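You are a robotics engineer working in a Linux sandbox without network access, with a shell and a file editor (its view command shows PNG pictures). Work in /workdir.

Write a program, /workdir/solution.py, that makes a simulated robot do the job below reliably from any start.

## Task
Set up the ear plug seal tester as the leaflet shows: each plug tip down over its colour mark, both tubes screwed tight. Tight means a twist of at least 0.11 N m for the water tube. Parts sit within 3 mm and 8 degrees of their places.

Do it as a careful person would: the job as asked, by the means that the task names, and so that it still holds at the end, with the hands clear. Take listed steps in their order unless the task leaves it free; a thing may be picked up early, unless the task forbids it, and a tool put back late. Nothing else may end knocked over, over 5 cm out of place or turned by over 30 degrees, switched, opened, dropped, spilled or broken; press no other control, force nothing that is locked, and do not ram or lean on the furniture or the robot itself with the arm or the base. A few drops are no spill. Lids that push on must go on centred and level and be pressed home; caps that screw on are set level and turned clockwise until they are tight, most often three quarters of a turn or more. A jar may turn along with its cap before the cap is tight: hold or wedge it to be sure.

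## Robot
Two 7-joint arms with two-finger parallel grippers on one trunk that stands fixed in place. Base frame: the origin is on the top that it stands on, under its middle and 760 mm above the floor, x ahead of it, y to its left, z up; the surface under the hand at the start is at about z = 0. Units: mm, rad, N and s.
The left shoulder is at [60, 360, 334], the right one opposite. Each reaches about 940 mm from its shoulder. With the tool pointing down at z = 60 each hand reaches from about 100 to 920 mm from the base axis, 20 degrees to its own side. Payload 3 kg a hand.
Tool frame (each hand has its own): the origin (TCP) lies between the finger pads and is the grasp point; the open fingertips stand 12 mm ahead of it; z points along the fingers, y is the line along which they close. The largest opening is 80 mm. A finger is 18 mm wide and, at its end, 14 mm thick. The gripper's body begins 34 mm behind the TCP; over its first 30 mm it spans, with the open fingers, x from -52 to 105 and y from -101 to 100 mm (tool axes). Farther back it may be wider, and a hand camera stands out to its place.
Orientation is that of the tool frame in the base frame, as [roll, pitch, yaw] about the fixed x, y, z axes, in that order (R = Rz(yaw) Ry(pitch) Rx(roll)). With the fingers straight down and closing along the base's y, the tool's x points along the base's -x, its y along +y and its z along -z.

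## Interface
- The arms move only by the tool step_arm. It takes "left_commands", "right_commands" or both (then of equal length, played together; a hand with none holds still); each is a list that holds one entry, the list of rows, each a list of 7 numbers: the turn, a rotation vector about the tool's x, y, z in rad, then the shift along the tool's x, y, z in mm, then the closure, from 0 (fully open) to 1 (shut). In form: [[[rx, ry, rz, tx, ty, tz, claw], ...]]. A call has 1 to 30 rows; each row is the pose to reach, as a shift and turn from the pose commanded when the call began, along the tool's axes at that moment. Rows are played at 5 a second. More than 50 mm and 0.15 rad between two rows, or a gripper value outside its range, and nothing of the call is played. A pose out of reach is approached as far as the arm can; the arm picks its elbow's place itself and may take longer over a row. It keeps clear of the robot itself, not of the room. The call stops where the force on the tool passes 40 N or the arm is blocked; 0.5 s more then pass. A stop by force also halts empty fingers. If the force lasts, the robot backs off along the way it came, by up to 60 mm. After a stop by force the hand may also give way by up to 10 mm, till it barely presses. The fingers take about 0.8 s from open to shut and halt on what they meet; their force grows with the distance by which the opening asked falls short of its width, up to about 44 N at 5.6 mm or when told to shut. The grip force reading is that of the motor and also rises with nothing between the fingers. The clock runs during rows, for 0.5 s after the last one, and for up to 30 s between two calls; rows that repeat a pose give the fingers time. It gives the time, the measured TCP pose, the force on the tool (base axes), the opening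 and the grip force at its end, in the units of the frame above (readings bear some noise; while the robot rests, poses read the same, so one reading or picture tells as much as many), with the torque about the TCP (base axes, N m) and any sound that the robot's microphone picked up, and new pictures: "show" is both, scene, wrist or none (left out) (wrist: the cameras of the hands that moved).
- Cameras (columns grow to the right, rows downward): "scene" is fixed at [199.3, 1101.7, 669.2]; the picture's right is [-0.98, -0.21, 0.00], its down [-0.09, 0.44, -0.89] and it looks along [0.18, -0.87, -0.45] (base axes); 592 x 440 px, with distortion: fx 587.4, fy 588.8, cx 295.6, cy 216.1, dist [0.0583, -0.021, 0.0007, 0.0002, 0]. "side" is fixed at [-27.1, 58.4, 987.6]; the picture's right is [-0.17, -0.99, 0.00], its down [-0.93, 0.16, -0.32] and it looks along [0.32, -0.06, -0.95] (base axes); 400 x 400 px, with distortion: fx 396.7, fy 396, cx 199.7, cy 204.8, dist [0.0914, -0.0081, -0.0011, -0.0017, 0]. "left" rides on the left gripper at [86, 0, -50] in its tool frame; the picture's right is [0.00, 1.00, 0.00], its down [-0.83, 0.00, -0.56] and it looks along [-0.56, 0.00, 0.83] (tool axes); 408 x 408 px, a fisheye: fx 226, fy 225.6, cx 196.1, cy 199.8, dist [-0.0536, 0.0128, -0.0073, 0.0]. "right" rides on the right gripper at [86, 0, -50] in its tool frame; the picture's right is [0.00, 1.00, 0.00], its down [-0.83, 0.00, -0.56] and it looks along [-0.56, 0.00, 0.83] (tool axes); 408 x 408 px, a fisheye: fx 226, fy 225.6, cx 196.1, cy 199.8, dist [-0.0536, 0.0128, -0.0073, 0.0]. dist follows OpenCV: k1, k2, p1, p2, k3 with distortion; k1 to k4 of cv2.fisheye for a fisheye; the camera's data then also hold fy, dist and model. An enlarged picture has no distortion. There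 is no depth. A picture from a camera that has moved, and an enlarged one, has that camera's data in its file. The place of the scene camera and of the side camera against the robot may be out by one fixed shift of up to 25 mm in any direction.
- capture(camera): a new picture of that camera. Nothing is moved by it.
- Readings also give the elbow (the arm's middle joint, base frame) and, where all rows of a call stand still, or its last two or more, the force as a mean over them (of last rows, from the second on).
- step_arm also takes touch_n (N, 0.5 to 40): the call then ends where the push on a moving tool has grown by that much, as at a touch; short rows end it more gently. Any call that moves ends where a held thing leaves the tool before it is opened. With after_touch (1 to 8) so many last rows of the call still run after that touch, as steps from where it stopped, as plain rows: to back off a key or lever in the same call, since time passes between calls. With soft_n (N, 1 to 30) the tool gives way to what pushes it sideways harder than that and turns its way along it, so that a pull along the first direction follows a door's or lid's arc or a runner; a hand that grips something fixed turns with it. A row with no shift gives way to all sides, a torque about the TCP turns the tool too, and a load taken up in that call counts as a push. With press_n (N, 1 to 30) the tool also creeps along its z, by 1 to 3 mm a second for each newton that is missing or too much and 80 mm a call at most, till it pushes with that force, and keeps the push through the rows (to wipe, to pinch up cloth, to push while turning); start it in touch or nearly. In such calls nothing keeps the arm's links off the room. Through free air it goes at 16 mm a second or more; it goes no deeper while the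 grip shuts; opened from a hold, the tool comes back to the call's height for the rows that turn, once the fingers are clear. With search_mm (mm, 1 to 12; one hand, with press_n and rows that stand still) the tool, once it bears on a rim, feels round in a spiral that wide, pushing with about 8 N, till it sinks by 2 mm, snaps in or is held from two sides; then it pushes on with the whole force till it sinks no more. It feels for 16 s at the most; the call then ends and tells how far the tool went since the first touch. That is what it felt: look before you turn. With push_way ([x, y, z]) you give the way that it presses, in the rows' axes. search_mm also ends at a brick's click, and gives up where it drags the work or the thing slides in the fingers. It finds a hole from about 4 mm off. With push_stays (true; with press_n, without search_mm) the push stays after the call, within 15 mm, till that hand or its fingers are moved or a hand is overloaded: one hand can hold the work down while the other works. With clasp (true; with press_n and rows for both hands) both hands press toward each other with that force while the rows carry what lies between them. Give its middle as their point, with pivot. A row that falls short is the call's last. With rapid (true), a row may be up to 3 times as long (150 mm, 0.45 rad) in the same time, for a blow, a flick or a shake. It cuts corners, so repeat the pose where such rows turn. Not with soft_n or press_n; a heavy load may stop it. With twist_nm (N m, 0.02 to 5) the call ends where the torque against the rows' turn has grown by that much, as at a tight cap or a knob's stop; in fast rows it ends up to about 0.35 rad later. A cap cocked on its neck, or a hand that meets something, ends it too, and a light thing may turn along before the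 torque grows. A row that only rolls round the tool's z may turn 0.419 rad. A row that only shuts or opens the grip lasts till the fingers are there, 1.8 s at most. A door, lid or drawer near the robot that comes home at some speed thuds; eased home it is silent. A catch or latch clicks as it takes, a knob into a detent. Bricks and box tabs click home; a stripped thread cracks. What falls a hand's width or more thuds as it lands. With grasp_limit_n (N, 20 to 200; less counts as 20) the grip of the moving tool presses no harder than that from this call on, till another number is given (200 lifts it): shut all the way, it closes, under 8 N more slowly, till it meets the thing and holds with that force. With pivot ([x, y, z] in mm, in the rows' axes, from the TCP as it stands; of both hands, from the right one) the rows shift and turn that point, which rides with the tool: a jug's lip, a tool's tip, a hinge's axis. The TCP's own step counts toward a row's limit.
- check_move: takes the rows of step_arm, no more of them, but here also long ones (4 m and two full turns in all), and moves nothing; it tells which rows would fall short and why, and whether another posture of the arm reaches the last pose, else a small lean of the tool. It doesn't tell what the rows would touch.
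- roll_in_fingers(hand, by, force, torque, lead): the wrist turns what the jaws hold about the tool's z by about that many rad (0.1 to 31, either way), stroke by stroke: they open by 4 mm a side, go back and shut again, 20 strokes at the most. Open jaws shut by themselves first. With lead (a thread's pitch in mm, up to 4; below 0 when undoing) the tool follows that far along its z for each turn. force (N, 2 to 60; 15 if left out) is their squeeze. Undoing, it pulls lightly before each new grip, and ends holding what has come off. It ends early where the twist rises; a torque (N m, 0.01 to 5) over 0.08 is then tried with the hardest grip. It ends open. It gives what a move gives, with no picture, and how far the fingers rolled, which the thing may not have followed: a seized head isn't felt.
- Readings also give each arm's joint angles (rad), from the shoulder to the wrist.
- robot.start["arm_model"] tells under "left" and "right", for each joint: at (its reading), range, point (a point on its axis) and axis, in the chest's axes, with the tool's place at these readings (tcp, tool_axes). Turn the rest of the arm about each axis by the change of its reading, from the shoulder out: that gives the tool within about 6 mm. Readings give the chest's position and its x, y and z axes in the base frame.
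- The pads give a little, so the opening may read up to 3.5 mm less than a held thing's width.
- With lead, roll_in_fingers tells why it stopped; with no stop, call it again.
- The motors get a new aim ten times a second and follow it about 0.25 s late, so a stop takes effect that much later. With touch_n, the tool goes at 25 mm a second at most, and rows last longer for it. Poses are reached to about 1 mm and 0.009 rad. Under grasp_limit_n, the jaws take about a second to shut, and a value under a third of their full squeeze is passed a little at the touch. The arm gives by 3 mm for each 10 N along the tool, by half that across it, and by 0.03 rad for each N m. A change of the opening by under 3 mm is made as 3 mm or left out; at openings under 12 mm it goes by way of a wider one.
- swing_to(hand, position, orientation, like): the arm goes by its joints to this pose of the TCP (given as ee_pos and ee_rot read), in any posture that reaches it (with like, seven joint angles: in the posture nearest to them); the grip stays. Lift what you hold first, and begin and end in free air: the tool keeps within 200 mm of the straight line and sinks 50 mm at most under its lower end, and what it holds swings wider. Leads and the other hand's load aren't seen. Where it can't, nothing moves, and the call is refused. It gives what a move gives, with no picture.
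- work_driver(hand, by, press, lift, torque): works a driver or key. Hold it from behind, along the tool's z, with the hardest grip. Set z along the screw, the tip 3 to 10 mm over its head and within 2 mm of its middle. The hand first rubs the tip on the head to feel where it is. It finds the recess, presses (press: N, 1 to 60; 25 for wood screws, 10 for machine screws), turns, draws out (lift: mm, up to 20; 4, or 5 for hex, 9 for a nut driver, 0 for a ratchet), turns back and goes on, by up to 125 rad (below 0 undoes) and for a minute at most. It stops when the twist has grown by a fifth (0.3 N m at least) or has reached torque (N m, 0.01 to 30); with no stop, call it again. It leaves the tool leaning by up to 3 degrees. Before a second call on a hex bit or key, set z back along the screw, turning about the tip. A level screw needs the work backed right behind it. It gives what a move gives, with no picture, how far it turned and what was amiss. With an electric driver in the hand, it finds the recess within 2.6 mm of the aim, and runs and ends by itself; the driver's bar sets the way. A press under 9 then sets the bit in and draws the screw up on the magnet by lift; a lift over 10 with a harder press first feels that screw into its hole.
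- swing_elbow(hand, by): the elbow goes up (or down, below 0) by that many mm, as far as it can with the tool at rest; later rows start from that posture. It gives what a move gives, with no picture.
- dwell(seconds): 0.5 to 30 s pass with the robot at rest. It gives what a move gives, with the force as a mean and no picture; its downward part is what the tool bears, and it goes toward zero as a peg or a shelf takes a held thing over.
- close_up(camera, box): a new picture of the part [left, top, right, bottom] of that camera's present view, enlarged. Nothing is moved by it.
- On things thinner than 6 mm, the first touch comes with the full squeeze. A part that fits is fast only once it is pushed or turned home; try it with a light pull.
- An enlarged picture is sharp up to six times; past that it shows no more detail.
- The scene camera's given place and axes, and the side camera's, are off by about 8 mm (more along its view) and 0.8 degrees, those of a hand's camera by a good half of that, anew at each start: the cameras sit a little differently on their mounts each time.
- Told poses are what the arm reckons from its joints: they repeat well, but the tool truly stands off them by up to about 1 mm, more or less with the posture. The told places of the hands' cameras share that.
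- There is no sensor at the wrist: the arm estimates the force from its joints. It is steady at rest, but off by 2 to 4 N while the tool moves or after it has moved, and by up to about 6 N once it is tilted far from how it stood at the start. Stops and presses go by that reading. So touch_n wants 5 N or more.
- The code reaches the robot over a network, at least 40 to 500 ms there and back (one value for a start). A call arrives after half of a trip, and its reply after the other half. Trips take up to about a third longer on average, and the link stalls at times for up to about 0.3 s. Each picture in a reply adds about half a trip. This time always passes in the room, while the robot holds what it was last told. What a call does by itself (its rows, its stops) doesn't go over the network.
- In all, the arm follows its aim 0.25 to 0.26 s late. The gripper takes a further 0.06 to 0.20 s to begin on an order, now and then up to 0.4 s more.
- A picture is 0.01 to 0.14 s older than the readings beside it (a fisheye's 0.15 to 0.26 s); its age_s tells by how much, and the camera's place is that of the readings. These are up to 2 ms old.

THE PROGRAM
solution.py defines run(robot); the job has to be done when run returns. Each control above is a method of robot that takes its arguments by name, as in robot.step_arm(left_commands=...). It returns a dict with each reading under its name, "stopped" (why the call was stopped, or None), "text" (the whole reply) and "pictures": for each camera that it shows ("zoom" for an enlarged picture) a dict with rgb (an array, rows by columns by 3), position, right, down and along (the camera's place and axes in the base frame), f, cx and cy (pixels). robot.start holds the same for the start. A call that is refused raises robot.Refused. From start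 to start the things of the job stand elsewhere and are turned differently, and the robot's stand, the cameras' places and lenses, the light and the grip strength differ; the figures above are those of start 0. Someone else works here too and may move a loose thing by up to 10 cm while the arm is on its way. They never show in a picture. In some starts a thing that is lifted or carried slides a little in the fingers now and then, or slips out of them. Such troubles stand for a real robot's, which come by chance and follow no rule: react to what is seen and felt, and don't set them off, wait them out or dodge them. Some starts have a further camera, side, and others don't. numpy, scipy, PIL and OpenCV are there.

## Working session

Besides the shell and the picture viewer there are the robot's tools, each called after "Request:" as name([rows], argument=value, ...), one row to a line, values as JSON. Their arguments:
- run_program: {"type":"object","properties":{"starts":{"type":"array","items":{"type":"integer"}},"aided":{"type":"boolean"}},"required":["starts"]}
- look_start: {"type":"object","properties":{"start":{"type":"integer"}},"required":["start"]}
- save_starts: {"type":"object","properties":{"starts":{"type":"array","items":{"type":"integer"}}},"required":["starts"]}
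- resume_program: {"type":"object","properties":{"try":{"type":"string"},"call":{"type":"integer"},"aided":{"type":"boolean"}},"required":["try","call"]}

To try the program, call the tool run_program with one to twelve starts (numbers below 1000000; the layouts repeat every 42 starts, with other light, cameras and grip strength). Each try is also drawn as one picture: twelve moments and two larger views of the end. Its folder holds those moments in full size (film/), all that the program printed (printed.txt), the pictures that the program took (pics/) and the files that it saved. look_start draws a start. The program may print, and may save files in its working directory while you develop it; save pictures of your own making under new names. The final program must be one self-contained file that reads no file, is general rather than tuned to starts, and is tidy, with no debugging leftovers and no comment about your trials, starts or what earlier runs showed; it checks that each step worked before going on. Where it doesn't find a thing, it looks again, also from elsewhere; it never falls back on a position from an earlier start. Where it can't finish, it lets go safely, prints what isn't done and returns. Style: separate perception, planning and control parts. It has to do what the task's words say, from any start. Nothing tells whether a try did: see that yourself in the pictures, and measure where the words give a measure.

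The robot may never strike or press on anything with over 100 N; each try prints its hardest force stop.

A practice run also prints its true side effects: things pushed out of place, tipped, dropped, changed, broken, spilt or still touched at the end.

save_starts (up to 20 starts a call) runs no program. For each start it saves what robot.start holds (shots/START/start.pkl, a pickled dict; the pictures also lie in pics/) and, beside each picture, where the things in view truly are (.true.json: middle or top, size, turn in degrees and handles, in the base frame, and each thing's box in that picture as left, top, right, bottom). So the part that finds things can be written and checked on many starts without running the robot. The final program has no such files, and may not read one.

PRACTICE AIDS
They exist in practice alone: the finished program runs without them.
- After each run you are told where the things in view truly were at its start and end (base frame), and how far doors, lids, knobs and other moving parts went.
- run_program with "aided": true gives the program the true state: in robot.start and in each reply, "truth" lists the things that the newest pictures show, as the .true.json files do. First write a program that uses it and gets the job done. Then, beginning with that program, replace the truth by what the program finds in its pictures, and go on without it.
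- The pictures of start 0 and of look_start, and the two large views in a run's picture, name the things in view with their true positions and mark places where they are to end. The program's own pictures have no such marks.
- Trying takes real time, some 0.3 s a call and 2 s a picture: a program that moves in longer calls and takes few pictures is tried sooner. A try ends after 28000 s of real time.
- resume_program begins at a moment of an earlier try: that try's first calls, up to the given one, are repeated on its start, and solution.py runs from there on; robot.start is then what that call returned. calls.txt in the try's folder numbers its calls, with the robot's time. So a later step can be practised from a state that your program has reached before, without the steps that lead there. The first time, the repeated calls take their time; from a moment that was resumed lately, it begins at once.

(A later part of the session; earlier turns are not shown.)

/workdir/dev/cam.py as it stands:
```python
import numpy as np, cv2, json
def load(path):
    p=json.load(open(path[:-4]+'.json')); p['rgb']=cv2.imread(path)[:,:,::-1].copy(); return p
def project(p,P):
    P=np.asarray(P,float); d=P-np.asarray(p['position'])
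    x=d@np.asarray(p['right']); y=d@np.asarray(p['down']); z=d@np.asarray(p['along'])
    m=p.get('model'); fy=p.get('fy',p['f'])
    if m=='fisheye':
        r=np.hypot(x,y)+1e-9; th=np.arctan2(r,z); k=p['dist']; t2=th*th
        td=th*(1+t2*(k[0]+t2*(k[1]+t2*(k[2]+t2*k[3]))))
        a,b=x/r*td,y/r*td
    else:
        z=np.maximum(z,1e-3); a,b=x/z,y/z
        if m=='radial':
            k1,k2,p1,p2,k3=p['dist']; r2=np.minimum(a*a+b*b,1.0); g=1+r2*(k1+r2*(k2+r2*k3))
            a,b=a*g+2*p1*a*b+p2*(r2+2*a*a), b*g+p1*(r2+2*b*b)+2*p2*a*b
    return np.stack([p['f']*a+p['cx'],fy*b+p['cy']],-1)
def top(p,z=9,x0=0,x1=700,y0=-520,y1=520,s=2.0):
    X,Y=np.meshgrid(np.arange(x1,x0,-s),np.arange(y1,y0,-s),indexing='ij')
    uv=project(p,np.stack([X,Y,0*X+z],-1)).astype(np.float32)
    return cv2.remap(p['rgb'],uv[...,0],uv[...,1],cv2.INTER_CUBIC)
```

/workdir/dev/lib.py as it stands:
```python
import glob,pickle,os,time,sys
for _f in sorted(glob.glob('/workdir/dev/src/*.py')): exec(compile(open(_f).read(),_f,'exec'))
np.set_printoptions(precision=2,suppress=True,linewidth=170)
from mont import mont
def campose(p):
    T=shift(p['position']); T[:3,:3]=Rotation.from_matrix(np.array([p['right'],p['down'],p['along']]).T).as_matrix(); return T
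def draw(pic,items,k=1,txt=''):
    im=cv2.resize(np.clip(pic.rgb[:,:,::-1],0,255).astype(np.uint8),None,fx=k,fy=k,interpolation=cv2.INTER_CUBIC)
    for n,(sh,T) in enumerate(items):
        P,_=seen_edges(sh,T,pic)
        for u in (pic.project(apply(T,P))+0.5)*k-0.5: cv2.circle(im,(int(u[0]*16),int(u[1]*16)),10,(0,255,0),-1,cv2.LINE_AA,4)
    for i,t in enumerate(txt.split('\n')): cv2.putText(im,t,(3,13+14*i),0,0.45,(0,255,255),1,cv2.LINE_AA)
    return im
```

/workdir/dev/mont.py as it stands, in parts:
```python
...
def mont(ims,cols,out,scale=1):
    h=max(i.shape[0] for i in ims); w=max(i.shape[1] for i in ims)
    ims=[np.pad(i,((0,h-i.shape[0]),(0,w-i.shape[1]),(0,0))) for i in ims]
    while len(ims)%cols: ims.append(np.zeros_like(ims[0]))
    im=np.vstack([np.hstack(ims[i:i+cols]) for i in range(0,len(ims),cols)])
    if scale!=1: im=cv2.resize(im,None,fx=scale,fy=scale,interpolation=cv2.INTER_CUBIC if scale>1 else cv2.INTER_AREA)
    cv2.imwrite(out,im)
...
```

```bash
cd /workdir; cat tmp/layouts.txt | cut -c1-330; cat dev/cal0.py dev/meas1.py; ls tmp
```

```text
--- 0 ['scene', 'right', 'left', 'side'] [635.5, 262.5, 264.0] [487.3, -205.8, 323.5] [0.1, 0.1, 334.1] [ 199.3 1101.7  669.2] (440, 592, 3) (408, 408, 3)
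   drip cup         [222.0, 238.0, 29.0] 132.0 0
   drip cup         [190.0, 161.0, 25.0] -34.0 21
   model ear canal  [387.0, -3.0, 24.0] -91.0 0
   model ear canal  [209.0, -32.0, 24.0] -153.0 0
   test ear plug    [212.0, -250.0, 24.0] -77.0 0
   test ear plug    [193.0, -190.0, 15.0] 38.0 0
   tester deck      [411.0, 256.0, 25.0] -85.0 15
   tester leaflet   [560.0, 135.0, 133.0] -90.0 0
   water tube       [517.0, -143.0, 18.0] 82.0 92
   water tube       [369.0, -332.0, 46.0] -9.0 0
--- 1 ['scene', 'right', 'left', 'side'] [545.7, 122.3, 275.1] [587.0, -351.4, 270.4] [0.1, 0.1, 334.0] [278.  862.2 364.8] (440, 592, 3) (408, 408, 3)
   drip cup         [302.0, 329.0, 29.0] -4.0 0
   drip cup         [240.0, 287.0, 29.0] 158.0 0
   model ear canal  [499.0, -135.0, 15.0] 57.0 0
   model ear canal  [394.0, -249.0, 24.0] 60.0 0
   test ear plug    [200.0, -217.0, 15.0] 132.0 0
   test ear plug    [377.0, -342.0, 24.0] -10.0 0
   tester deck      [381.0, 230.0, 27.0] -90.0 0
   tester leaflet   [560.0, 135.0, 133.0] -90.0 0
   water tube       [332.0, -146.0, 46.0] 6.0 0
   water tube       [308.0, -297.0, 46.0] 110.0 0
--- 2 ['scene', 'right', 'left', 'side'] [602.1, 228.3, 310.9] [694.6, -359.7, 240.9] [-0.0, -0.0, 334.0] [497.6 868.7 508.7] (440, 592, 3) (408, 408, 3)
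   drip cup         [167.0, -4.0, 29.0] -175.0 0
   drip cup         [300.0, 235.0, 29.0] -45.0 0
   model ear canal  [340.0, -163.0, 24.0] 16.0 0
   model ear canal  [131.0, -89.0, 11.0] 107.0 84
   test ear plug    [309.0, -255.0, 24.0] -70.0 0
   test ear plug    [242.0, -226.0, 24.0] 88.0 0
   tester deck      [255.0, 331.0, 22.0] 162.0 7
   tester leaflet   [510.0, 135.0, 133.0] -90.0 0
   water tube       [451.0, -140.0, 37.0] -4.0 0
   water tube       [77.0, -245.0, 18.0] 82.0 92
--- 3 ['scene', 'right', 'left', 'side'] [603.0, 141.0, 323.4] [518.2, -297.4, 285.2] [-0.0, -0.2, 334.0] [259.8 794.9 401.4] (440, 592, 3) (408, 408, 3)
   drip cup         [257.0, 254.0, 29.0] -151.0 0
   drip cup         [228.0, 139.0, 29.0] 158.0 0
   model ear canal  [404.0, -186.0, 24.0] 57.0 0
   model ear canal  [176.0, -294.0, 11.0] 92.0 84
   test ear plug    [227.0, 32.0, 24.0] -164.0 0
   test ear plug    [321.0, -303.0, 24.0] -84.0 0
   tester deck      [358.0, 248.0, 27.0] 100.0 11
   tester leaflet   [560.0, 135.0, 133.0] -90.0 0
   water tube       [387.0, 52.0, 46.0] 94.0 0
   water tube       [439.0, -287.0, 46.0] -175.0 0
--- 4 ['scene', 'right', 'left', 'side'] [557.2, 49.2, 355.7] [492.6, -357.6, 336.4] [0.1, 0.1, 334.0] [149.7 754.2 525.5] (440, 592, 3) (408, 408, 3)
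   drip cup         [302.0, 238.0, 29.0] 0.0 0
   drip cup         [319.0, 297.0, 29.0] -115.0 0
   model ear canal  [493.0, -155.0, 15.0] 33.0 0
   model ear canal  [295.0, -280.0, 24.0] 143.0 0
   test ear plug    [365.0, -240.0, 24.0] 73.0 0
   test ear plug    [297.0, -355.0, 15.0] 39.0 0
   tester deck      [196.0, 122.0, 17.0] -93.0 15
   tester leaflet   [560.0, 135.0, 133.0] -90.0 0
   water tube       [420.0, -146.0, 46.0] 90.0 0
   water tube       [358.0, -339.0, 46.0] -37.0 0
--- 5 ['scene', 'right', 'left', 'side'] [493.0, 241.9, 325.7] [612.6, -267.9, 342.8] [0.1, 0.0, 333.9] [ 171.4 -797.1  389.2] (440, 592, 3) (408, 408, 3)
   drip cup         [190.0, 113.0, 25.0] 54.0 21
   drip cup         [264.0, 260.0, 29.0] 30.0 0
   model ear canal  [414.0, 74.0, 24.0] 134.0 0
   model ear canal  [217.0, -26.0, 24.0] 110.0 0
   test ear plug    [190.0, -77.0, 6.0] 58.0 80
   test ear plug    [260.0, -276.0, 24.0] -149.0 0
   tester deck      [367.0, 292.0, 27.0] -109.0 7
   tester leaflet   [560.0, 135.0, 133.0] -90.0 0
   water tube       [317.0, -178.0, 46.0] -75.0 0
   water tube       [368.0, -278.0, 46.0] -16.0 0
--- 6 ['scene', 'right', 'left', 'side'] [567.3, 190.8, 331.5] [583.2, -232.4, 254.6] [-0.1, 0.1, 334.1] [  67.7 -752.7  298.4] (440, 592, 3) (408, 408, 3)
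   drip cup         [263.0, 299.0, 29.0] 165.0 0
   drip cup         [318.0, 267.0, 29.0] -5.0 0
   model ear canal  [472.0, -129.0, 11.0] -88.0 84
   model ear canal  [347.0, -300.0, 24.0] 135.0 0
   test ear plug    [209.0, -241.0, 24.0] -26.0 0
   test ear plug    [257.0, -123.0, 24.0] 98.0 0
   tester deck      [381.0, 230.0, 27.0] -90.0 0
   tester leaflet   [560.0, 135.0, 133.0] -90.0 0
   water tube       [397.0, -133.0, 46.0] -127.0 0
   water tube       [227.0, -314.0, 46.0] 113.0 0
--- 7 ['scene', 'right', 'left', 'side'] [522.1, 201.5, 289.6] [632.2, -227.9, 251.1] [0.1, 0.0, 334.2] [ 84.2 821.8 329.2] (440, 592, 3) (408, 408, 3)
   drip cup         [218.0, 218.0, 29.0] -99.0 0
   drip cup         [280.0, 144.0, 29.0] -176.0 0
   model ear canal  [430.0, 2.0, 24.0] 47.0 0
   model ear canal  [436.0, -285.0, 24.0] 164.0 0
   test ear plug    [360.0, -300.0, 24.0] 6.0 0
   test ear plug    [313.0, -325.0, 24.0] -154.0 0
   tester deck      [321.0, 278.0, 19.0] 96.0 0
   tester leaflet   [560.0, 135.0, 133.0] -90.0 0
   water tube       [530.0, -102.0, 18.0] -83.0 92
   water tube       [134.0, -136.0, 18.0] -79.0 92
--- 8 ['scene', 'right', 'left', 'side'] [540.9, 73.0, 274.2] [435.5, -317.5, 343.0] [-0.0, 0.1, 334.0] [410.7 781.3 460.1] (440, 592, 3) (408, 408, 3)
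   drip cup         [223.0, 362.0, 25.0] 11.0 27
   drip cup         [188.0, 26.0, 24.0] 11.0 18
   model ear canal  [473.0, -116.0, 11.0] -90.0 84
   model ear canal  [209.0, -184.0, 24.0] 110.0 0
   test ear plug    [209.0, -297.0, 24.0] 144.0 0
   test ear plug    [191.0, -128.0, 15.0] 117.0 0
   tester deck      [361.0, 247.0, 26.0] -95.0 16
   tester leaflet   [560.0, 135.0, 133.0] -90.0 0
   water tube       [396.0, 19.0, 46.0] -45.0 0
   water tube       [262.0, -332.0, 46.0] -117.0 0
--- 9 ['scene', 'right', 'left', 'side'] [630.2, 272.8, 315.1] [566.4, -246.5, 328.8] [0.2, 0.2, 333.9] [498.2 840.7 507.1] (440, 592, 3) (408, 408, 3)
   drip cup         [292.0, 243.0, 29.0] -47.0 0
   drip cup         [192.0, 149.0, 25.0] 32.0 24
   model ear canal  [423.0, 122.0, 24.0] -91.0 0
   model ear canal  [333.0, -279.0, 24.0] -119.0 0
   test ear plug    [195.0, -76.0, 15.0] 135.0 0
   test ear plug    [216.0, -233.0, 15.0] -136.0 79
   tester deck      [323.0, 363.0, 17.0] 6.0 12
   tester leaflet   [560.0, 135.0, 133.0] -90.0 0
   water tube       [440.0, -186.0, 46.0] 25.0 0
   water tube       [516.0, -276.0, 18.0] -107.0 92
--- 10 ['scene', 'right', 'left', 'side'] [548.2, 310.5, 262.5] [628.2, -242.0, 249.6] [0.1, 0.2, 333.9] [122.7 814.4 363.1] (440, 592, 3) (408, 408, 3)
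   drip cup         [187.0, 126.0, 24.0] 83.0 18
   drip cup         [349.0, 261.0, 29.0] -102.0 0
   model ear canal  [393.0, -13.0, 24.0] 93.0 0
   model ear canal  [180.0, -31.0, 11.0] 89.0 84
   test ear plug    [423.0, -258.0, 24.0] -105.0 0
   test ear plug    [219.0, -219.0, 24.0] 77.0 0
   tester deck      [297.0, 349.0, 19.0] -178.0 0
   tester leaflet   [560.0, 135.0, 133.0] -90.0 0
   water tube       [409.0, -152.0, 46.0] -23.0 0
   water tube       [271.0, -340.0, 46.0] 123.0 0
--- 11 ['scene', 'right', 'left', 'side'] [507.2, 225.2, 263.3] [586.3, -356.3, 308.7] [0.1, 0.1, 334.0] [142.  809.7 521.4] (440, 592, 3) (408, 408, 3)
   drip cup         [190.0, 211.0, 25.0] 76.0 20
   drip cup         [163.0, 64.0, 18.0] 96.0 90
   model ear canal  [500.0, -86.0, 15.0] 175.0 0
   model ear canal  [229.0, -76.0, 24.0] 128.0 0
   test ear plug    [346.0, -234.0, 24.0] -98.0 0
   test ear plug    [452.0, -185.0, 15.0] -170.0 0
   tester deck      [275.0, 352.0, 19.0] 169.0 0
   tester leaflet   [560.0, 186.0, 133.0] -91.0 0
   water tube       [372.0, -16.0, 46.0] 2.0 0
   water tube       [374.0, -380.0, 18.0] 3.0 92
--- 12 ['scene', 'right', 'left', 'side'] [627.2, 223.8, 297.8] [489.7, -254.6, 316.5] [-0.1, -0.1, 334.1] [ 72.3 792.3 420.1] (440, 592, 3) (408, 408, 3)
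   drip cup         [279.0, 203.0, 29.0] -165.0 0
   drip cup         [290.0, 132.0, 29.0] 103.0 0
   model ear canal  [460.0, -173.0, 15.0] 42.0 0
   model ear canal  [385.0, -362.0, 15.0] 116.0 0
   test ear plug    [233.0, -164.0, 24.0] 66.0 0
   test ear plug    [297.0, -292.0, 24.0] -6.0 0
   tester deck      [376.0, 324.0, 23.0] 73.0 7
   tester leaflet   [560.0, 135.0, 133.0] -90.0 0
   water tube       [394.0, -156.0, 46.0] -132.0 0
   water tube       [375.0, -253.0, 46.0] -147.0 0
--- 13 ['scene', 'right', 'left', 'side'] [619.9, 221.6, 331.3] [493.6, -249.9, 285.6] [-0.1, 0.3, 333.9] [ 699.2 -739.5  334. ] (440, 592, 3) (408, 408, 3)
   drip cup         [268.0, 230.0, 29.0] 60.0 0
   drip cup         [191.0, 196.0, 29.0] -54.0 0
   model ear canal  [339.0, -47.0, 24.0] 84.0 0
   model ear canal  [315.0, -240.0, 24.0] 47.0 0
   test ear plug    [232.0, -274.0, 24.0] 144.0 0
   test ear plug    [156.0, -136.0, 24.0] -41.0 0
   tester deck      [331.0, 230.0, 27.0] -90.0 0
   tester leaflet   [508.0, 138.0, 133.0] -90.0 0
   water tube       [291.0, -169.0, 46.0] -45.0 0
   water tube       [287.0, -313.0, 46.0] -101.0 0
--- 14 ['scene', 'right', 'left', 'side'] [637.3, 222.6, 353.0] [524.6, -227.7, 280.5] [-0.0, 0.1, 334.0] [511.1 813.  430.8] (440, 592, 3) (408, 408, 3)
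   drip cup         [227.0, 276.0, 29.0] -113.0 0
   drip cup         [242.0, 340.0, 29.0] -94.0 0
   model ear canal  [422.0, -72.0, 24.0] -162.0 0
   model ear canal  [281.0, -311.0, 24.0] -140.0 0
   test ear plug    [327.0, -344.0, 24.0] 117.0 0
   test ear plug    [184.0, -290.0, 6.0] -106.0 79
   tester deck      [381.0, 230.0, 27.0] -90.0 0
   tester leaflet   [560.0, 135.0, 133.0] -90.0 0
   water tube       [395.0, 28.0, 46.0] -133.0 0
   water tube       [526.0, -247.0, 18.0] 91.0 92
--- 15 ['scene', 'right', 'left', 'side'] [472.2, 300.1, 276.7] [651.7, -195.2, 333.1] [0.1, 0.1, 333.9] [ 739.4 -650.   405. ] (440, 592, 3) (408, 408, 3)
   drip cup         [261.0, 397.0, 29.0] 176.0 0
   drip cup         [216.0, 296.0, 29.0] -42.0 0
   model ear canal  [339.0, -56.0, 24.0] -139.0 0
   model ear canal  [281.0, -229.0, 24.0] 12.0 0
   test ear plug    [273.0, -270.0, 24.0] 40.0 0
   test ear plug    [388.0, -207.0, 24.0] 125.0 0
   tester deck      [347.0, 369.0, 23.0] 104.0 7
   tester leaflet   [510.0, 185.0, 133.0] -90.0 0
   water tube       [334.0, 26.0, 46.0] 177.0 0
   water tube       [176.0, -248.0, 46.0] 152.0 0
--- 16 ['scene', 'right', 'left', 'side'] [565.6, 146.4, 339.9] [571.9, -266.9, 253.9] [-0.0, 0.1, 334.0] [519.9 807.1 354.7] (440, 592, 3) (408, 408, 3)
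   drip cup         [214.0, 345.0, 29.0] 18.0 0
   drip cup         [244.0, 169.0, 29.0] 158.0 0
   model ear canal  [460.0, -172.0, 15.0] 164.0 0
   model ear canal  [331.0, -274.0, 24.0] -103.0 0
   test ear plug    [232.0, -160.0, 24.0] -28.0 0
   test ear plug    [216.0, -206.0, 24.0] -52.0 0
   tester deck      [352.0, 272.0, 25.0] -92.0 16
   tester leaflet   [560.0, 135.0, 133.0] -90.0 0
   water tube       [400.0, -114.0, 46.0] 147.0 0
   water tube       [264.0, -293.0, 46.0] 143.0 0
--- 17 ['scene', 'right', 'left', 'side'] [496.4, 266.7, 272.9] [549.5, -166.3, 267.3] [-0.2, 0.1, 334.0] [-85.7   7.1 858.1] (440, 592, 3) (408, 408, 3)
   drip cup         [221.0, 182.0, 29.0] -167.0 0
   drip cup         [213.0, 41.0, 29.0] 91.0 0
   model ear canal  [428.0, -33.0, 24.0] -101.0 0
   model ear canal  [191.0, -77.0, 15.0] -67.0 0
   test ear plug    [219.0, -282.0, 24.0] -19.0 0
   test ear plug    [211.0, -18.0, 24.0] -158.0 0
   tester deck      [331.0, 344.0, 19.0] 0.0 0
   tester leaflet   [560.0, 135.0, 133.0] -90.0 0
   water tube       [335.0, -134.0, 46.0] 28.0 0
   water tube       [436.0, -308.0, 46.0] -7.0 0
--- 18 ['scene', 'right', 'left', 'side'] [574.7, 334.4, 333.0] [596.0, -178.9, 279.6] [-0.1, 0.1, 333.9] [110.7 829.4 453.5] (440, 592, 3) (408, 408, 3)
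   drip cup         [285.0, 297.0, 29.0] 170.0 0
   drip cup         [315.0, 367.0, 24.0] -1.0 18
   model ear canal  [302.0, -225.0, 24.0] -179.0 0
   model ear canal  [192.0, -220.0, 15.0] 158.0 0
   test ear plug    [323.0, -343.0, 24.0] -64.0 0
   test ear plug    [218.0, -5.0, 24.0] -152.0 0
   tester deck      [373.0, 259.0, 27.0] 90.0 0
   tester leaflet   [560.0, 135.0, 133.0] -90.0 0
   water tube       [381.0, -127.0, 46.0] 176.0 0
   water tube       [240.0, -316.0, 46.0] -102.0 0
--- 19 ['scene', 'right', 'left', 'side'] [631.3, 245.6, 307.7] [584.8, -257.7, 353.5] [0.1, -0.1, 334.0] [ 98.6 858.8 319.6] (440, 592, 3) (408, 408, 3)
   drip cup         [258.0, 191.0, 29.0] -96.0 0
   drip cup         [293.0, 367.0, 24.0] -38.0 18
   model ear canal  [416.0, -26.0, 24.0] 52.0 0
   model ear canal  [443.0, -323.0, 24.0] 90.0 0
   test ear plug    [440.0, -237.0, 24.0] -112.0 0
   test ear plug    [250.0, -303.0, 24.0] -134.0 0
   tester deck      [381.0, 230.0, 27.0] -90.0 0
   tester leaflet   [560.0, 135.0, 133.0] -90.0 0
   water tube       [373.0, -224.0, 46.0] 73.0 0
   water tube       [334.0, -325.0, 46.0] 142.0 0
--- 20 ['scene', 'right', 'left', 'side'] [529.8, 243.0, 315.0] [694.6, -359.6, 240.9] [-0.0, 0.1, 334.0] [-81.2  19.2 863. ] (440, 592, 3) (408, 408, 3)
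   drip cup         [179.0, 354.0, 29.0] -126.0 0
   drip cup         [160.0, 242.0, 29.0] -82.0 0
   model ear canal  [329.0, -98.0, 24.0] 162.0 0
   model ear canal  [298.0, -285.0, 24.0] -41.0 0
   test ear plug    [407.0, -279.0, 15.0] 170.0 0
   test ear plug    [237.0, -253.0, 24.0] 38.0 0
   tester deck      [372.0, 278.0, 23.0] -89.0 11
   tester leaflet   [510.0, 185.0, 133.0] -90.0 0
   water tube       [328.0, 23.0, 46.0] -32.0 0
   water tube       [84.0, -172.0, 18.0] -96.0 92
--- 21 ['scene', 'right', 'left', 'side'] [564.6, 176.2, 347.6] [428.4, -302.5, 282.6] [0.1, -0.2, 333.9] [-78.   -8.3 864.1] (440, 592, 3) (408, 408, 3)
   drip cup         [223.0, 279.0, 29.0] 28.0 0
   drip cup         [251.0, 198.0, 29.0] -73.0 0
   model ear canal  [371.0, -137.0, 24.0] -88.0 0
   model ear canal  [211.0, -97.0, 24.0] 106.0 0
   test ear plug    [256.0, -317.0, 24.0] -173.0 0
   test ear plug    [351.0, -269.0, 24.0] 93.0 0
   tester deck      [381.0, 230.0, 27.0] -90.0 0
   tester leaflet   [560.0, 135.0, 133.0] -90.0 0
   water tube       [397.0, 39.0, 46.0] 71.0 0
   water tube       [300.0, -308.0, 46.0] -172.0 0
--- 22 ['scene', 'right', 'left', 'side'] [543.4, 234.3, 326.4] [541.1, -273.2, 249.2] [0.0, -0.1, 333.8] [517.8 759.2 516.2] (440, 592, 3) (408, 408, 3)
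   drip cup         [213.0, 10.0, 29.0] 74.0 0
   drip cup         [253.0, 369.0, 24.0] -149.0 17
   model ear canal  [394.0, -5.0, 24.0] 26.0 0
   model ear canal  [380.0, -236.0, 24.0] 25.0 0
   test ear plug    [196.0, -141.0, 15.0] 92.0 0
   test ear plug    [359.0, -329.0, 24.0] -117.0 0
   tester deck      [221.0, 226.0, 19.0] -70.0 0
   tester leaflet   [560.0, 135.0, 133.0] -90.0 0
   water tube       [432.0, -128.0, 46.0] -113.0 0
   water tube       [264.0, -308.0, 46.0] -131.0 0
--- 23 ['scene', 'right', 'left', 'side'] [674.3, 183.2, 291.4] [520.7, -303.2, 339.1] [-0.2, -0.0, 333.9] [132.2 792.8 376.6] (440, 592, 3) (408, 408, 3)
< truncated lines 255-297 >
... 92
--- 27 ['scene', 'right', 'left', 'side'] [644.1, 191.0, 252.6] [568.8, -224.2, 286.9] [0.2, 0.0, 333.9] [ 758.7 -687.4  342.7] (440, 592, 3) (408, 408, 3)
   drip cup         [216.0, 335.0, 29.0] 173.0 0
   drip cup         [332.0, 370.0, 24.0] 30.0 17
   model ear canal  [408.0, -142.0, 24.0] 128.0 0
   model ear canal  [433.0, -241.0, 24.0] -109.0 0
   test ear plug    [455.0, -308.0, 15.0] 117.0 0
   test ear plug    [312.0, -287.0, 24.0] -159.0 0
   tester deck      [339.0, 235.0, 24.0] 69.0 3
   tester leaflet   [560.0, 124.0, 133.0] -90.0 0
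   water tube       [500.0, -197.0, 37.0] -67.0 0
   water tube       [362.0, -228.0, 46.0] -146.0 0
--- 28 ['scene', 'right', 'left', 'side'] [496.5, 234.3, 292.8] [558.6, -271.2, 353.5] [0.1, -0.2, 333.9] [317.9 835.2 407.8] (440, 592, 3) (408, 408, 3)
   drip cup         [217.0, 263.0, 29.0] 9.0 0
   drip cup         [282.0, 390.0, 18.0] 177.0 90
   model ear canal  [412.0, 81.0, 24.0] -99.0 0
   model ear canal  [413.0, -289.0, 24.0] -27.0 0
   test ear plug    [332.0, -363.0, 15.0] -141.0 0
   test ear plug    [339.0, -322.0, 24.0] -60.0 0
   tester deck      [381.0, 253.0, 27.0] 119.0 0
   tester leaflet   [560.0, 135.0, 133.0] -90.0 0
   water tube       [490.0, -221.0, 37.0] 64.0 0
   water tube       [289.0, -314.0, 46.0] 166.0 0
--- 29 ['scene', 'right', 'left', 'side'] [651.8, 190.2, 279.6] [514.9, -312.7, 276.7] [0.1, 0.1, 334.0] [321.7 816.1 353.1] (440, 592, 3) (408, 408, 3)
   drip cup         [190.0, 334.0, 25.0] 32.0 21
   drip cup         [243.0, 208.0, 29.0] 65.0 0
   model ear canal  [466.0, -124.0, 11.0] 91.0 84
   model ear canal  [183.0, -128.0, 11.0] -103.0 84
   test ear plug    [210.0, -251.0, 24.0] 30.0 0
   test ear plug    [311.0, -265.0, 24.0] -125.0 0
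   tester deck      [368.0, 260.0, 27.0] 75.0 0
   tester leaflet   [560.0, 135.0, 133.0] -90.0 0
   water tube       [439.0, -208.0, 46.0] 180.0 0
   water tube       [282.0, -335.0, 46.0] -153.0 0
--- 30 ['scene', 'right', 'left', 'side'] [491.5, 179.4, 355.8] [515.4, -292.1, 354.7] [0.0, -0.2, 333.9] [  679.  -1047.1   550.8] (440, 592, 3) (408, 408, 3)
   drip cup         [235.0, 293.0, 29.0] -45.0 0
   drip cup         [211.0, 18.0, 29.0] -153.0 0
   model ear canal  [413.0, -123.0, 24.0] -40.0 0
   model ear canal  [225.0, -163.0, 24.0] 112.0 0
   test ear plug    [310.0, -324.0, 24.0] -127.0 0
   test ear plug    [286.0, -134.0, 24.0] -142.0 0
   tester deck      [378.0, 266.0, 26.0] -90.0 5
   tester leaflet   [560.0, 135.0, 133.0] -90.0 0
   water tube       [379.0, -48.0, 46.0] 129.0 0
   water tube       [515.0, -186.0, 19.0] -82.0 92
--- 31 ['scene', 'right', 'left', 'side'] [516.0, 221.3, 304.6] [536.9, -255.9, 340.3] [-0.1, 0.0, 334.1] [546.1 764.  473.2] (440, 592, 3) (408, 408, 3)
   drip cup         [304.0, 270.0, 29.0] 33.0 0
   drip cup         [210.0, 118.0, 29.0] -165.0 0
   model ear canal  [368.0, 89.0, 24.0] -15.0 0
   model ear canal  [183.0, -7.0, 11.0] -96.0 84
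   test ear plug    [222.0, -177.0, 24.0] -79.0 0
   test ear plug    [219.0, -240.0, 24.0] -72.0 0
   tester deck      [381.0, 230.0, 27.0] -90.0 0
   tester leaflet   [560.0, 135.0, 133.0] -90.0 0
   water tube       [405.0, 11.0, 46.0] 171.0 0
   water tube       [425.0, -237.0, 46.0] 38.0 0
--- 32 ['scene', 'right', 'left', 'side'] [504.4, 242.2, 250.7] [594.8, -256.4, 310.8] [0.1, 0.3, 334.0] [ 80.3 771.9 341.4] (440, 592, 3) (408, 408, 3)
   drip cup         [213.0, 289.0, 29.0] -66.0 0
   drip cup         [230.0, 154.0, 29.0] 168.0 0
   model ear canal  [375.0, 19.0, 24.0] -16.0 0
   model ear canal  [321.0, -346.0, 24.0] -96.0 0
   test ear plug    [440.0, -260.0, 24.0] 125.0 0
   test ear plug    [199.0, 58.0, 15.0] -66.0 0
   tester deck      [355.0, 230.0, 24.0] -126.0 3
   tester leaflet   [560.0, 135.0, 133.0] -90.0 0
   water tube       [371.0, -221.0, 46.0] 125.0 0
   water tube       [249.0, -318.0, 46.0] -73.0 0
--- 33 ['scene', 'right', 'left', 'side'] [526.4, 257.9, 341.9] [548.4, -183.5, 266.5] [-0.0, 0.0, 334.0] [-78.   11.4 864.5] (440, 592, 3) (408, 408, 3)
   drip cup         [304.0, 315.0, 29.0] -68.0 0
   drip cup         [163.0, 194.0, 18.0] -85.0 90
   model ear canal  [381.0, 101.0, 24.0] 38.0 0
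   model ear canal  [247.0, -126.0, 24.0] -32.0 0
   test ear plug    [270.0, -365.0, 6.0] -172.0 85
   test ear plug    [350.0, -299.0, 24.0] 127.0 0
   tester deck      [389.0, 329.0, 22.0] -99.0 7
   tester leaflet   [561.0, 134.0, 133.0] -91.0 0
   water tube       [408.0, -4.0, 46.0] -153.0 0
   water tube       [137.0, -212.0, 18.0] -101.0 92
--- 34 ['scene', 'right', 'left', 'side'] [592.7, 241.4, 314.0] [533.3, -280.1, 285.4] [-0.1, 0.0, 334.1] [ 69.6 834.8 334.5] (440, 592, 3) (408, 408, 3)
   drip cup         [246.0, 354.0, 29.0] -2.0 0
   drip cup         [160.0, 74.0, 29.0] 90.0 0
   model ear canal  [379.0, 54.0, 24.0] -71.0 0
   model ear canal  [262.0, -311.0, 15.0] 38.0 0
   test ear plug    [225.0, -119.0, 24.0] -25.0 0
   test ear plug    [222.0, -213.0, 24.0] -162.0 0
   tester deck      [315.0, 295.0, 27.0] 89.0 0
   tester leaflet   [510.0, 185.0, 133.0] -90.0 0
   water tube       [308.0, -101.0, 46.0] 155.0 0
   water tube       [303.0, -241.0, 46.0] 117.0 0
--- 35 ['scene', 'right', 'left', 'side'] [587.4, 130.7, 282.0] [565.2, -297.6, 346.8] [-0.1, 0.1, 333.9] [238.2 886.1 460.3] (440, 592, 3) (408, 408, 3)
   drip cup         [270.0, 185.0, 29.0] -76.0 0
   drip cup         [164.0, 153.0, 18.0] -93.0 90
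   model ear canal  [402.0, -82.0, 24.0] 71.0 0
   model ear canal  [279.0, -291.0, 24.0] 20.0 0
   test ear plug    [219.0, 49.0, 24.0] 167.0 0
   test ear plug    [443.0, -325.0, 24.0] 8.0 0
   tester deck      [365.0, 321.0, 23.0] 78.0 7
   tester leaflet   [560.0, 140.0, 133.0] -90.0 0
   water tube       [340.0, -188.0, 46.0] 169.0 0
   water tube       [136.0, -235.0, 19.0] -88.0 92
--- 36 ['scene', 'right', 'left', 'side'] [643.5, 192.7, 251.6] [574.4, -240.2, 296.3] [0.0, 0.0, 334.1] [ 637.3 -719.9  479.4] (440, 592, 3) (408, 408, 3)
   drip cup         [168.0, 151.0, 18.0] -89.0 90
   drip cup         [298.0, 244.0, 29.0] -42.0 0
   model ear canal  [399.0, -220.0, 24.0] -173.0 0
   model ear canal  [236.0, -276.0, 24.0] 81.0 0
   test ear plug    [305.0, -318.0, 24.0] -179.0 0
   test ear plug    [190.0, -53.0, 6.0] 87.0 83
   tester deck      [381.0, 230.0, 27.0] -90.0 0
   tester leaflet   [560.0, 135.0, 133.0] -90.0 0
   water tube       [490.0, -186.0, 37.0] 100.0 0
   water tube       [517.0, -286.0, 19.0] 100.0 92
--- 37 ['scene', 'right', 'left', 'side'] [569.2, 272.9, 263.0] [623.7, -160.9, 278.5] [0.0, 0.1, 334.0] [584.7 808.1 465.5] (440, 592, 3) (408, 408, 3)
   drip cup         [218.0, 389.0, 18.0] 171.0 90
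   drip cup         [330.0, 393.0, 18.0] -1.0 90
   model ear canal  [324.0, 149.0, 24.0] 124.0 0
   model ear canal  [212.0, 63.0, 24.0] -65.0 0
   test ear plug    [232.0, -320.0, 24.0] 74.0 0
   test ear plug    [229.0, -268.0, 24.0] -107.0 0
   tester deck      [216.0, 218.0, 19.0] 65.0 0
   tester leaflet   [560.0, 135.0, 133.0] -90.0 0
   water tube       [494.0, -198.0, 37.0] 49.0 0
   water tube       [410.0, -266.0, 46.0] 78.0 0
--- 38 ['scene', 'right', 'left', 'side'] [539.0, 201.9, 346.6] [459.7, -256.2, 330.8] [-0.0, 0.1, 334.1] [576.4 685.5 434.7] (440, 592, 3) (408, 408, 3)
   drip cup         [187.0, 106.0, 24.0] -17.0 18
   drip cup         [237.0, 198.0, 29.0] -177.0 0
   model ear canal  [422.0, -66.0, 24.0] -81.0 0
   model ear canal  [230.0, -205.0, 24.0] 158.0 0
   test ear plug    [240.0, -127.0, 24.0] 34.0 0
   test ear plug    [326.0, -349.0, 24.0] 164.0 0
   tester deck      [381.0, 230.0, 27.0] -90.0 0
   tester leaflet   [560.0, 135.0, 133.0] -90.0 0
   water tube       [385.0, 58.0, 46.0] -19.0 0
   water tube       [377.0, -262.0, 46.0] -76.0 0
--- 39 ['scene', 'right', 'left', 'side'] [544.3, 314.9, 291.7] [552.1, -157.2, 355.1] [0.0, -0.2, 333.9] [-80.2  -3.3 862.1] (440, 592, 3) (408, 408, 3)
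   drip cup         [280.0, 336.0, 29.0] 105.0 0
   drip cup         [185.0, 99.0, 24.0] 72.0 17
   model ear canal  [375.0, 41.0, 24.0] -76.0 0
   model ear canal  [234.0, -277.0, 24.0] -117.0 0
   test ear plug    [363.0, -359.0, 15.0] 166.0 0
   test ear plug    [269.0, 148.0, 24.0] 14.0 0
   tester deck      [349.0, 299.0, 24.0] -87.0 14
   tester leaflet   [560.0, 135.0, 133.0] -90.0 0
   water tube       [380.0, 109.0, 46.0] -143.0 0
   water tube       [386.0, -235.0, 46.0] 44.0 0
--- 40 ['scene', 'right', 'left', 'side'] [597.6, 266.0, 342.0] [614.4, -206.1, 268.7] [0.1, 0.0, 334.0] [165.3 857.6 465.8] (440, 592, 3) (408, 408, 3)
   drip cup         [193.0, 168.0, 25.0] -102.0 27
   drip cup         [160.0, 248.0, 18.0] -86.0 90
   model ear canal  [436.0, -134.0, 24.0] 115.0 0
   model ear canal  [322.0, -269.0, 24.0] -93.0 0
   test ear plug    [220.0, 71.0, 24.0] -156.0 0
   test ear plug    [199.0, -97.0, 15.0] -115.0 0
   tester deck      [379.0, 317.0, 23.0] -77.0 7
   tester leaflet   [560.0, 135.0, 133.0] -90.0 0
   water tube       [411.0, -4.0, 46.0] 80.0 0
   water tube       [132.0, -160.0, 18.0] 76.0 92
--- 41 ['scene', 'right', 'left', 'side'] [556.3, 148.5, 341.2] [589.9, -358.2, 277.3] [0.0, 0.0, 333.9] [642.9 795.9 341.6] (440, 592, 3) (408, 408, 3)
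   drip cup         [217.0, 328.0, 29.0] -113.0 0
   drip cup         [243.0, 132.0, 29.0] -149.0 0
   model ear canal  [381.0, 118.0, 24.0] 180.0 0
   model ear canal  [292.0, -245.0, 24.0] 75.0 0
   test ear plug    [197.0, -19.0, 15.0] -108.0 0
   test ear plug    [308.0, -294.0, 24.0] -98.0 0
   tester deck      [386.0, 251.0, 27.0] 85.0 0
   tester leaflet   [560.0, 135.0, 133.0] -90.0 0
   water tube       [436.0, -193.0, 46.0] -15.0 0
   water tube       [257.0, -319.0, 46.0] 22.0 0
import pickle,numpy as np,cv2,sys
from scipy.spatial.transform import Rotation as Ro
from scipy.optimize import least_squares
from scipy.ndimage import map_coordinates
from cam import *
np.set_printoptions(precision=2,suppress=True,linewidth=150)
def disc(p,P):
    im=p['rgb'][...,2].astype(float); uv=project(p,P)
    # holes in bright labels
    m=(im>0.6*np.percentile(im[max(0,int(uv[1])-25):int(uv[1])+25,max(0,int(uv[0])-25):int(uv[0])+25],97)).astype(np.uint8)
    n,lab,st,c=cv2.connectedComponentsWithStats(1-m,connectivity=4)
    k=min([i for i in range(1,n) if 60<st[i,4]<3000],key=lambda i:np.linalg.norm(c[i]-uv)); c=c[k]; r=np.sqrt(st[k,4]/np.pi)
    a=np.linspace(0,2*np.pi,60,endpoint=False); rr=np.arange(0.6*r,1.35*r,0.1)
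    X=c[0]+np.cos(a)[:,None]*rr; Y=c[1]+np.sin(a)[:,None]*rr
    g=np.gradient(map_coordinates(cv2.GaussianBlur(im,(0,0),0.6),[Y,X],order=3),axis=1); j=g.argmax(1)
    pts=np.stack([X[np.arange(60),j],Y[np.arange(60),j]],1).astype(np.float32)
    return np.array(cv2.fitEllipse(pts)[0])
def corr(p,x):
    q=dict(p); A=np.array([p['right'],p['down'],p['along']]).T
    q['position']=p['position']+A@x[:3]; q['right'],q['down'],q['along']=(A@Ro.from_rotvec(x[3:6]/1000).as_matrix()).T
    return q
def calib(L,h,M=np.array([[260,34,21],[260,-34,21.]]),v=False):
    V=[(e['pic'],np.array([disc(e['pic'],m) for m in M])) for e in L if e['hand']==h and e['tag']=='stand']
    f=lambda x:np.concatenate([(project(corr(p,x),x[6:].reshape(2,3))-uv).ravel() for p,uv in V])
    s=least_squares(f,np.r_[np.zeros(6),M.ravel()])
    if v: print(h,s.x,np.linalg.norm(s.x[6:9]-s.x[9:]),'\n',s.fun,'\nsd',np.sqrt(np.diag(np.linalg.inv(s.jac.T@s.jac)))*s.fun.std()*1.3)
    return s.x
if __name__=='__main__':
    L=pickle.load(open(sys.argv[1],'rb'))
    for e in L:
        if e['tag']=='stand':
            h=e['hand'];d=e['read'];p=e['pic'];R=Ro.from_euler('xyz',d[h+'_ee_rot']).as_matrix()
            print(h,R.T@(p['position']-d[h+'_ee_pos']),e['cmd'][1].T@(p['position']-e['cmd'][0]),1000*e['cmd'][1].T@p['along'],np.array(d[h+'_joint angles']))
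    for h in ('left','right'): calib(L,h,v=True)
from lib import *
import lib
_line=lib.line
def fl(a,b,sp): return _line(a,b,norm(np.array(b,float)-a)/10)
lib.line=fl
class Sh:
    def __init__(s,fn,d): s.fn=fn; s.d=d
    def edges(s,eye): return s.fn(eye,**s.d)
def stand(eye,lx,ly,lw,ll,dr,px,py,pr,pz,qr,rr,top):
    c=[]
    for s in (-1,1):
        c+=[circle(dr,top+.2,(lx,s*ly),24),oblong((lw,ll),3,top+.2,lw/3.1,(lx,s*ly)),circle(pr,pz,(px,s*py),20),flanks((63,qr),(74,qr),eye,2,(px,s*py)),flanks((20,pr),(56,pr),eye,4,(px,s*py)),circle(rr,top,(px,s*ly))]
    P,Tn=oblong((45,95),9,top,6); out=np.where(abs(Tn[:,:1])>.5,Y,X)*np.sign(P); far=np.sum((EYE[0]-P)*out,1)<0
    return joined(c+[(P[far],Tn[far])])
EYE=[None]
def freefit(fn,d,free,T0,pics,base,mount,cal=True,reaches=(14,8,5,3,2,2),dof=6):
    d=dict(d); x=np.r_[np.zeros(12),[d[k] for k in free]]
    def un(x): return mount@from_step(x[:6]),T0@from_step(x[6:12]),{**d,**dict(zip(free,x[12:]))}
    for reach in reaches:
        M,T,dd=un(x); ms=[]
        for p,b in zip(pics,base):
            p.pose=b@M; eye=spot(inverse(T),p.eye); EYE[0]=eye; P,Tn=fn(eye,**dd); ms.append((eye,)+p.match(apply(T,P),Tn@T[:3,:3].T,reach))
        def err(x):
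            M,T,dd=un(x); o=[]
            for p,b,m in zip(pics,base,ms):
                p.pose=b@M; EYE[0]=m[0]; o.append(np.sum((p.project(apply(T,fn(m[0],**dd)[0]))-m[1])*m[2],1))
            return np.concatenate(o)
        w=np.concatenate([m[3] for m in ms]); x0=np.r_[np.zeros(12),[d[k] for k in free]]
        pw=np.r_[np.full(6,0 if cal else 1e6),1e-1,1e-1,1e-1 if dof==6 else 1e5,0,0,0,np.full(len(free),1 if reach<6 else 100)]
        x=robust_solve(err,w,lambda x:(x-x0)*pw,x,reach/2)
    e=err(x); return un(x)+(x,np.average(np.minimum(abs(e),1),weights=w))
D=dict(lx=-29.5,ly=34,lw=8.3,ll=17,dr=6,px=5,py=75,pr=7,pz=60,qr=3,rr=18.5,top=12)
def mk(e): p=e['pic']; return Picture(p['rgb'],campose(p),p['f'],(p['cx'],p['cy']))
if __name__=='__main__':
    import cal0
    L=pickle.load(open('../runs/008_start1/log.pkl','rb')); ims=[]; out={}
    for h in ('left','right'):
        E=[e for e in L if e['hand']==h and e['tag']=='stand']
        for e in E: print(h,spot(campose(e['pic']))-spot(e['tool']@MOUNT),1000*to_step(campose(e['pic'])@inverse(e['tool']@MOUNT))[:3])
        x=cal0.calib(L,h); M0=MOUNT@from_step(np.r_[x[3:6]/1000,x[:3]]); print(x); x0=x
        for mode in ('cam','tcp'):
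            pics=[mk(e) for e in E]; base=[campose(e['pic'])@inverse(MOUNT) for e in E]
            if mode=='tcp':
                for b,e in zip(base,E): b[:3,3]=spot(e['tool'])
            M,T,d,x,r=freefit(stand,D,[k for k in D if k!='top'],shift([x0[6]+29.5,(x0[7]+x0[10])/2,x0[8]-12]),pics,base,M0,reaches=(6,4,3,3,2,2))
            print(h,mode,x[:3]*1000,x[3:6],x[6:9]*1000,spot(T),{k:round(float(v),2) for k,v in d.items()},round(r,3))
            out[h,mode]=M
    pickle.dump(out,open('../tmp/cal8.pkl','wb'))
    for p in pics: EYE[0]=spot(inverse(T),p.eye); ims.append(draw(p,[(Sh(stand,d),T)],1.4))
    mont(ims,3,'../tmp/a.png')
a.png
b.png
cal8.pkl
layouts.txt
```

View /workdir/start0/pics/000_scene.png

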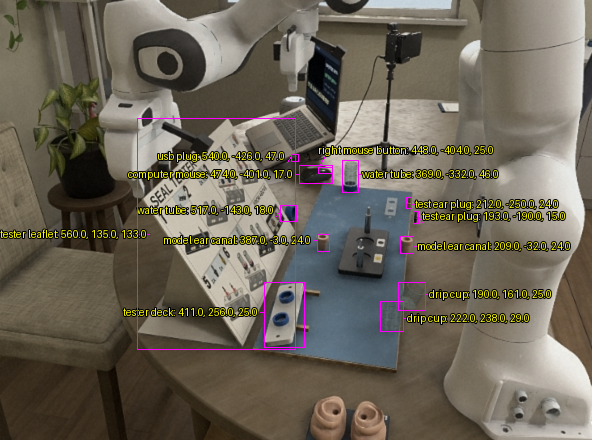

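View /workdir/start0/pics/000_side.png

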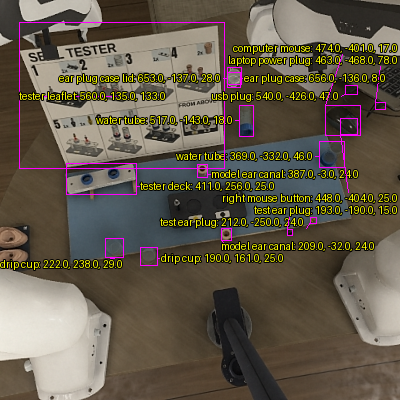

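```bash
cd /workdir; cat dev/mont.py; ls runs/007_start1 runs/007_start1/pics | head -120 | tr '\n' ' '; python3 - <<E
import pickle
for r in ('007','008','009','010'):
    try:
        L=pickle.load(open(f'runs/{r}_start1/log.pkl','rb'))
        print(r,[(e['tag'],e['hand'][0]) for e in L])
    except Exception as e: print(r,e)
print(L[0]['truth'][:3]); print({k:v for k,v in L[0]['pic'].items() if k!='rgb'}); print(L[0]['read']['text'])
E
ls runs/004_start3/pics runs/005_start17/pics | tr '\n' ' '
```

```text
import sys,cv2,numpy as np
def mont(ims,cols,out,scale=1):
    h=max(i.shape[0] for i in ims); w=max(i.shape[1] for i in ims)
    ims=[np.pad(i,((0,h-i.shape[0]),(0,w-i.shape[1]),(0,0))) for i in ims]
    while len(ims)%cols: ims.append(np.zeros_like(ims[0]))
    im=np.vstack([np.hstack(ims[i:i+cols]) for i in range(0,len(ims),cols)])
    if scale!=1: im=cv2.resize(im,None,fx=scale,fy=scale,interpolation=cv2.INTER_CUBIC if scale>1 else cv2.INTER_AREA)
    cv2.imwrite(out,im)
if __name__=='__main__':
    ims=[]
    for f in sys.argv[4:]:
        i=cv2.imread(f); cv2.putText(i,f.split('/')[-1][:-4],(3,12),0,0.4,(0,255,255),1); ims.append(i)
    mont(ims,int(sys.argv[2]),sys.argv[1],float(sys.argv[3]))
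runs/007_start1: calls.txt film film.png log.pkl pics printed.txt solution.py  runs/007_start1/pics: 000_left.json 000_left.png 000_right.json 000_right.png 000_scene.json 000_scene.png 000_side.json 000_side.png 005_zoom.json 005_zoom.png 006_zoom.json 006_zoom.png 008_zoom.json 008_zoom.png 009_zoom.json 009_zoom.png 011_zoom.json 011_zoom.png 012_zoom.json 012_zoom.png 015_zoom.json 015_zoom.png 017_zoom.json 017_zoom.png 019_zoom.json 019_zoom.png 022_zoom.json 022_zoom.png 024_zoom.json 024_zoom.png 026_zoom.json 026_zoom.png 029_zoom.json 029_zoom.png 033_zoom.json 033_zoom.png 035_zoom.json 035_zoom.png 037_zoom.json 037_zoom.png 040_zoom.json 040_zoom.png 042_zoom.json 042_zoom.png 044_zoom.json 044_zoom.png 047_zoom.json 047_zoom.png 050_zoom.json 050_zoom.png 053_zoom.json 053_zoom.png 055_zoom.json 055_zoom.png 057_zoom.json 057_zoom.png 060_zoom.json 060_zoom.png 062_zoom.json 062_zoom.png 064_zoom.json 064_zoom.png 066_zoom.json 066_zoom.png 068_zoom.json 068_zoom.png 071_zoom.json 071_zoom.png 073_zoom.json 073_zoom.png 076_zoom.json 076_zoom.png 078_zoom.json 078_zoom.png 080_zoom.json 080_zoom.png 082_zoom.json 082_zoom.png 007 [('pad', 'r'), ('pad', 'r'), ('pad', 'r'), ('pad', 'r'), ('pad', 'r'), ('pad', 'r'), ('stand', 'l'), ('stand', 'l'), ('stand', 'l'), ('stand', 'l'), ('stand', 'l'), ('stand', 'l'), ('stand', 'l'), ('stand', 'r'), ('stand', 'r'), ('stand', 'r'), ('stand', 'r'), ('stand', 'r'), ('stand', 'r'), ('stand', 'r'), ('canal', 'r'), ('canal', 'r'), ('canal', 'r'), ('plug', 'r'), ('plug', 'r'), ('plug', 'r'), ('tube', 'r'), ('tube', 'r'), ('tube', 'r'), ('cup', 'l'), ('cup', 'l'), ('cup', 'l'), ('deck', 'l'), ('deck', 'l'), ('deck', 'l')]
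008 [('stand', 'l'), ('stand', 'l'), ('stand', 'l'), ('stand', 'l'), ('stand', 'l'), ('stand', 'l'), ('finger', 'l'), ('finger', 'l'), ('stand', 'r'), ('stand', 'r'), ('stand', 'r'), ('stand', 'r'), ('stand', 'r'), ('stand', 'r'), ('finger', 'r'), ('finger', 'r'), ('canal', 'r'), ('canal', 'r'), ('canal', 'r'), ('canal', 'r'), ('plug', 'r'), ('plug', 'r'), ('plug', 'r'), ('plug', 'r'), ('tube', 'r'), ('tube', 'r'), ('tube', 'r'), ('tube', 'r'), ('plug', 'l'), ('plug', 'l'), ('plug', 'l'), ('plug', 'l'), ('deck', 'l'), ('deck', 'l'), ('deck', 'l'), ('deck', 'l'), ('cup', 'r'), ('cup', 'r'), ('cup', 'r')]
009 [('inhand', 'l'), ('inhand', 'l'), ('inhand', 'l'), ('inhand', 'r'), ('inhand', 'r'), ('inhand', 'r'), ('inhand', 'r'), ('inhand', 'r'), ('inhand', 'r'), ('inhand', 'r'), ('inhand', 'r'), ('inhand', 'r'), ('inhand', 'r'), ('inhand', 'r')]
010 [('inhand', 'r'), ('inhand', 'r'), ('inhand', 'r'), ('inhand', 'r'), ('inhand', 'r'), ('inhand', 'r'), ('inhand', 'r'), ('inhand', 'r'), ('inhand', 'r'), ('inhand', 'r'), ('inhand', 'r'), ('inhand', 'l')]
[{'name': 'tester deck', 'centre': [297.0, 0.0, 77.0], 'size': [172.0, 48.0, 20.0], 'yaw': -90.0, 'tilt': 0, 'foot_top_z': [67.0, 87.0]}, {'name': 'drip cup', 'centre': [302.0, 329.0, 29.0], 'size': [36.0, 36.0, 40.0], 'yaw': -4.0, 'tilt': 0, 'foot_top_z': [9.0, 49.0]}, {'name': 'model ear canal', 'centre': [499.0, -135.0, 15.0], 'size': [26.0, 26.0, 30.0], 'yaw': 57.0, 'tilt': 0, 'foot_top_z': [0.0, 30.0]}]
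{'position': array([ 351.5, -324.9,  159. ]), 'right': array([-0.8649,  0.502 , -0.0016]), 'down': array([0.4137, 0.7145, 0.5642]), 'along': array([ 0.2844,  0.4872, -0.8256]), 'f': 562.1, 'cx': 205.6, 'cy': 188.2, 'age_s': 0.233}
t: 37.1
left_ee_pos: [330.1, 369.7, 399.5]
left_ee_rot: [3.138, -0.002, 3.14]
left_wrist_force: [0.9, -2.3, 0.6]
left_torque: [0.28, 0.01, -0.08]
left_finger_gap: 66.2
left_finger_force: 0.0
left_joint angles: [0.122, -0.96, -0.113, 2.676, -0.098, 1.424, 0.07]
left_elbow: [-149.0, 395.0, 583.1]
right_ee_pos: [393.4, -249.5, 109.1]
right_ee_rot: [-3.141, 0.002, -2.094]
right_wrist_force: [-1.1, -0.4, -1.3]
right_torque: [0.17, -0.03, -0.06]
right_finger_gap: 44.0
right_finger_force: 0.0
right_joint angles: [0.017, -0.063, 0.319, 2.88, 0.065, 0.321, -0.771]
right_elbow: [117.9, -333.1, 654.0]
right joints allow a turn about the tool's z of: [3.491, -2.793]
chest position: [0.1, 0.1, 334.0]
chest axes: [[1.0, 0.0, 0.0], [0.0, 1.0, 0.0], [0.0, 0.0, 1.0]]
runs/004_start3/pics: 000_left.json 000_left.png 000_right.json 000_right.png 000_scene.json 000_scene.png 000_side.json 000_side.png 001_zoom.json 001_zoom.png 002_zoom.json 002_zoom.png 003_zoom.json 003_zoom.png 004_zoom.json 004_zoom.png 005_zoom.json 005_zoom.png 006_zoom.json 006_zoom.png 007_zoom.json 007_zoom.png 008_zoom.json 008_zoom.png 009_zoom.json 009_zoom.png 010_zoom.json 010_zoom.png 011_zoom.json 011_zoom.png 013_zoom.json 013_zoom.png 014_zoom.json 014_zoom.png  runs/005_start17/pics: 000_left.json 000_left.png 000_right.json 000_right.png 000_scene.json 000_scene.png 000_side.json 000_side.png 
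```

```bash
cd /workdir; python3 - <<E
import pickle,cv2,sys
sys.path.insert(0,'dev')
from mont import mont
L=pickle.load(open('runs/008_start1/log.pkl','rb'));K=pickle.load(open('runs/007_start1/log.pkl','rb'))
ims=[L[i]['pic']['rgb'][:,:,::-1] for i in (0,3,16,20,24,28,32,36,37)]+[K[i]['pic']['rgb'][:,:,::-1] for i in (29,30,31)]
mont(ims,4,'tmp/a.png',0.95)
L=pickle.load(open('runs/009_start1/log.pkl','rb'));K=pickle.load(open('runs/010_start1/log.pkl','rb'))
ims=[L[i]['pic']['rgb'][:,:,::-1] for i in (0,1,2)]+[K[i]['pic']['rgb'][:,:,::-1] for i in (0,1,2,3,4,5,7,9,11)]
mont(ims,4,'tmp/b.png',0.95)
E
```

```text
(no output)
```

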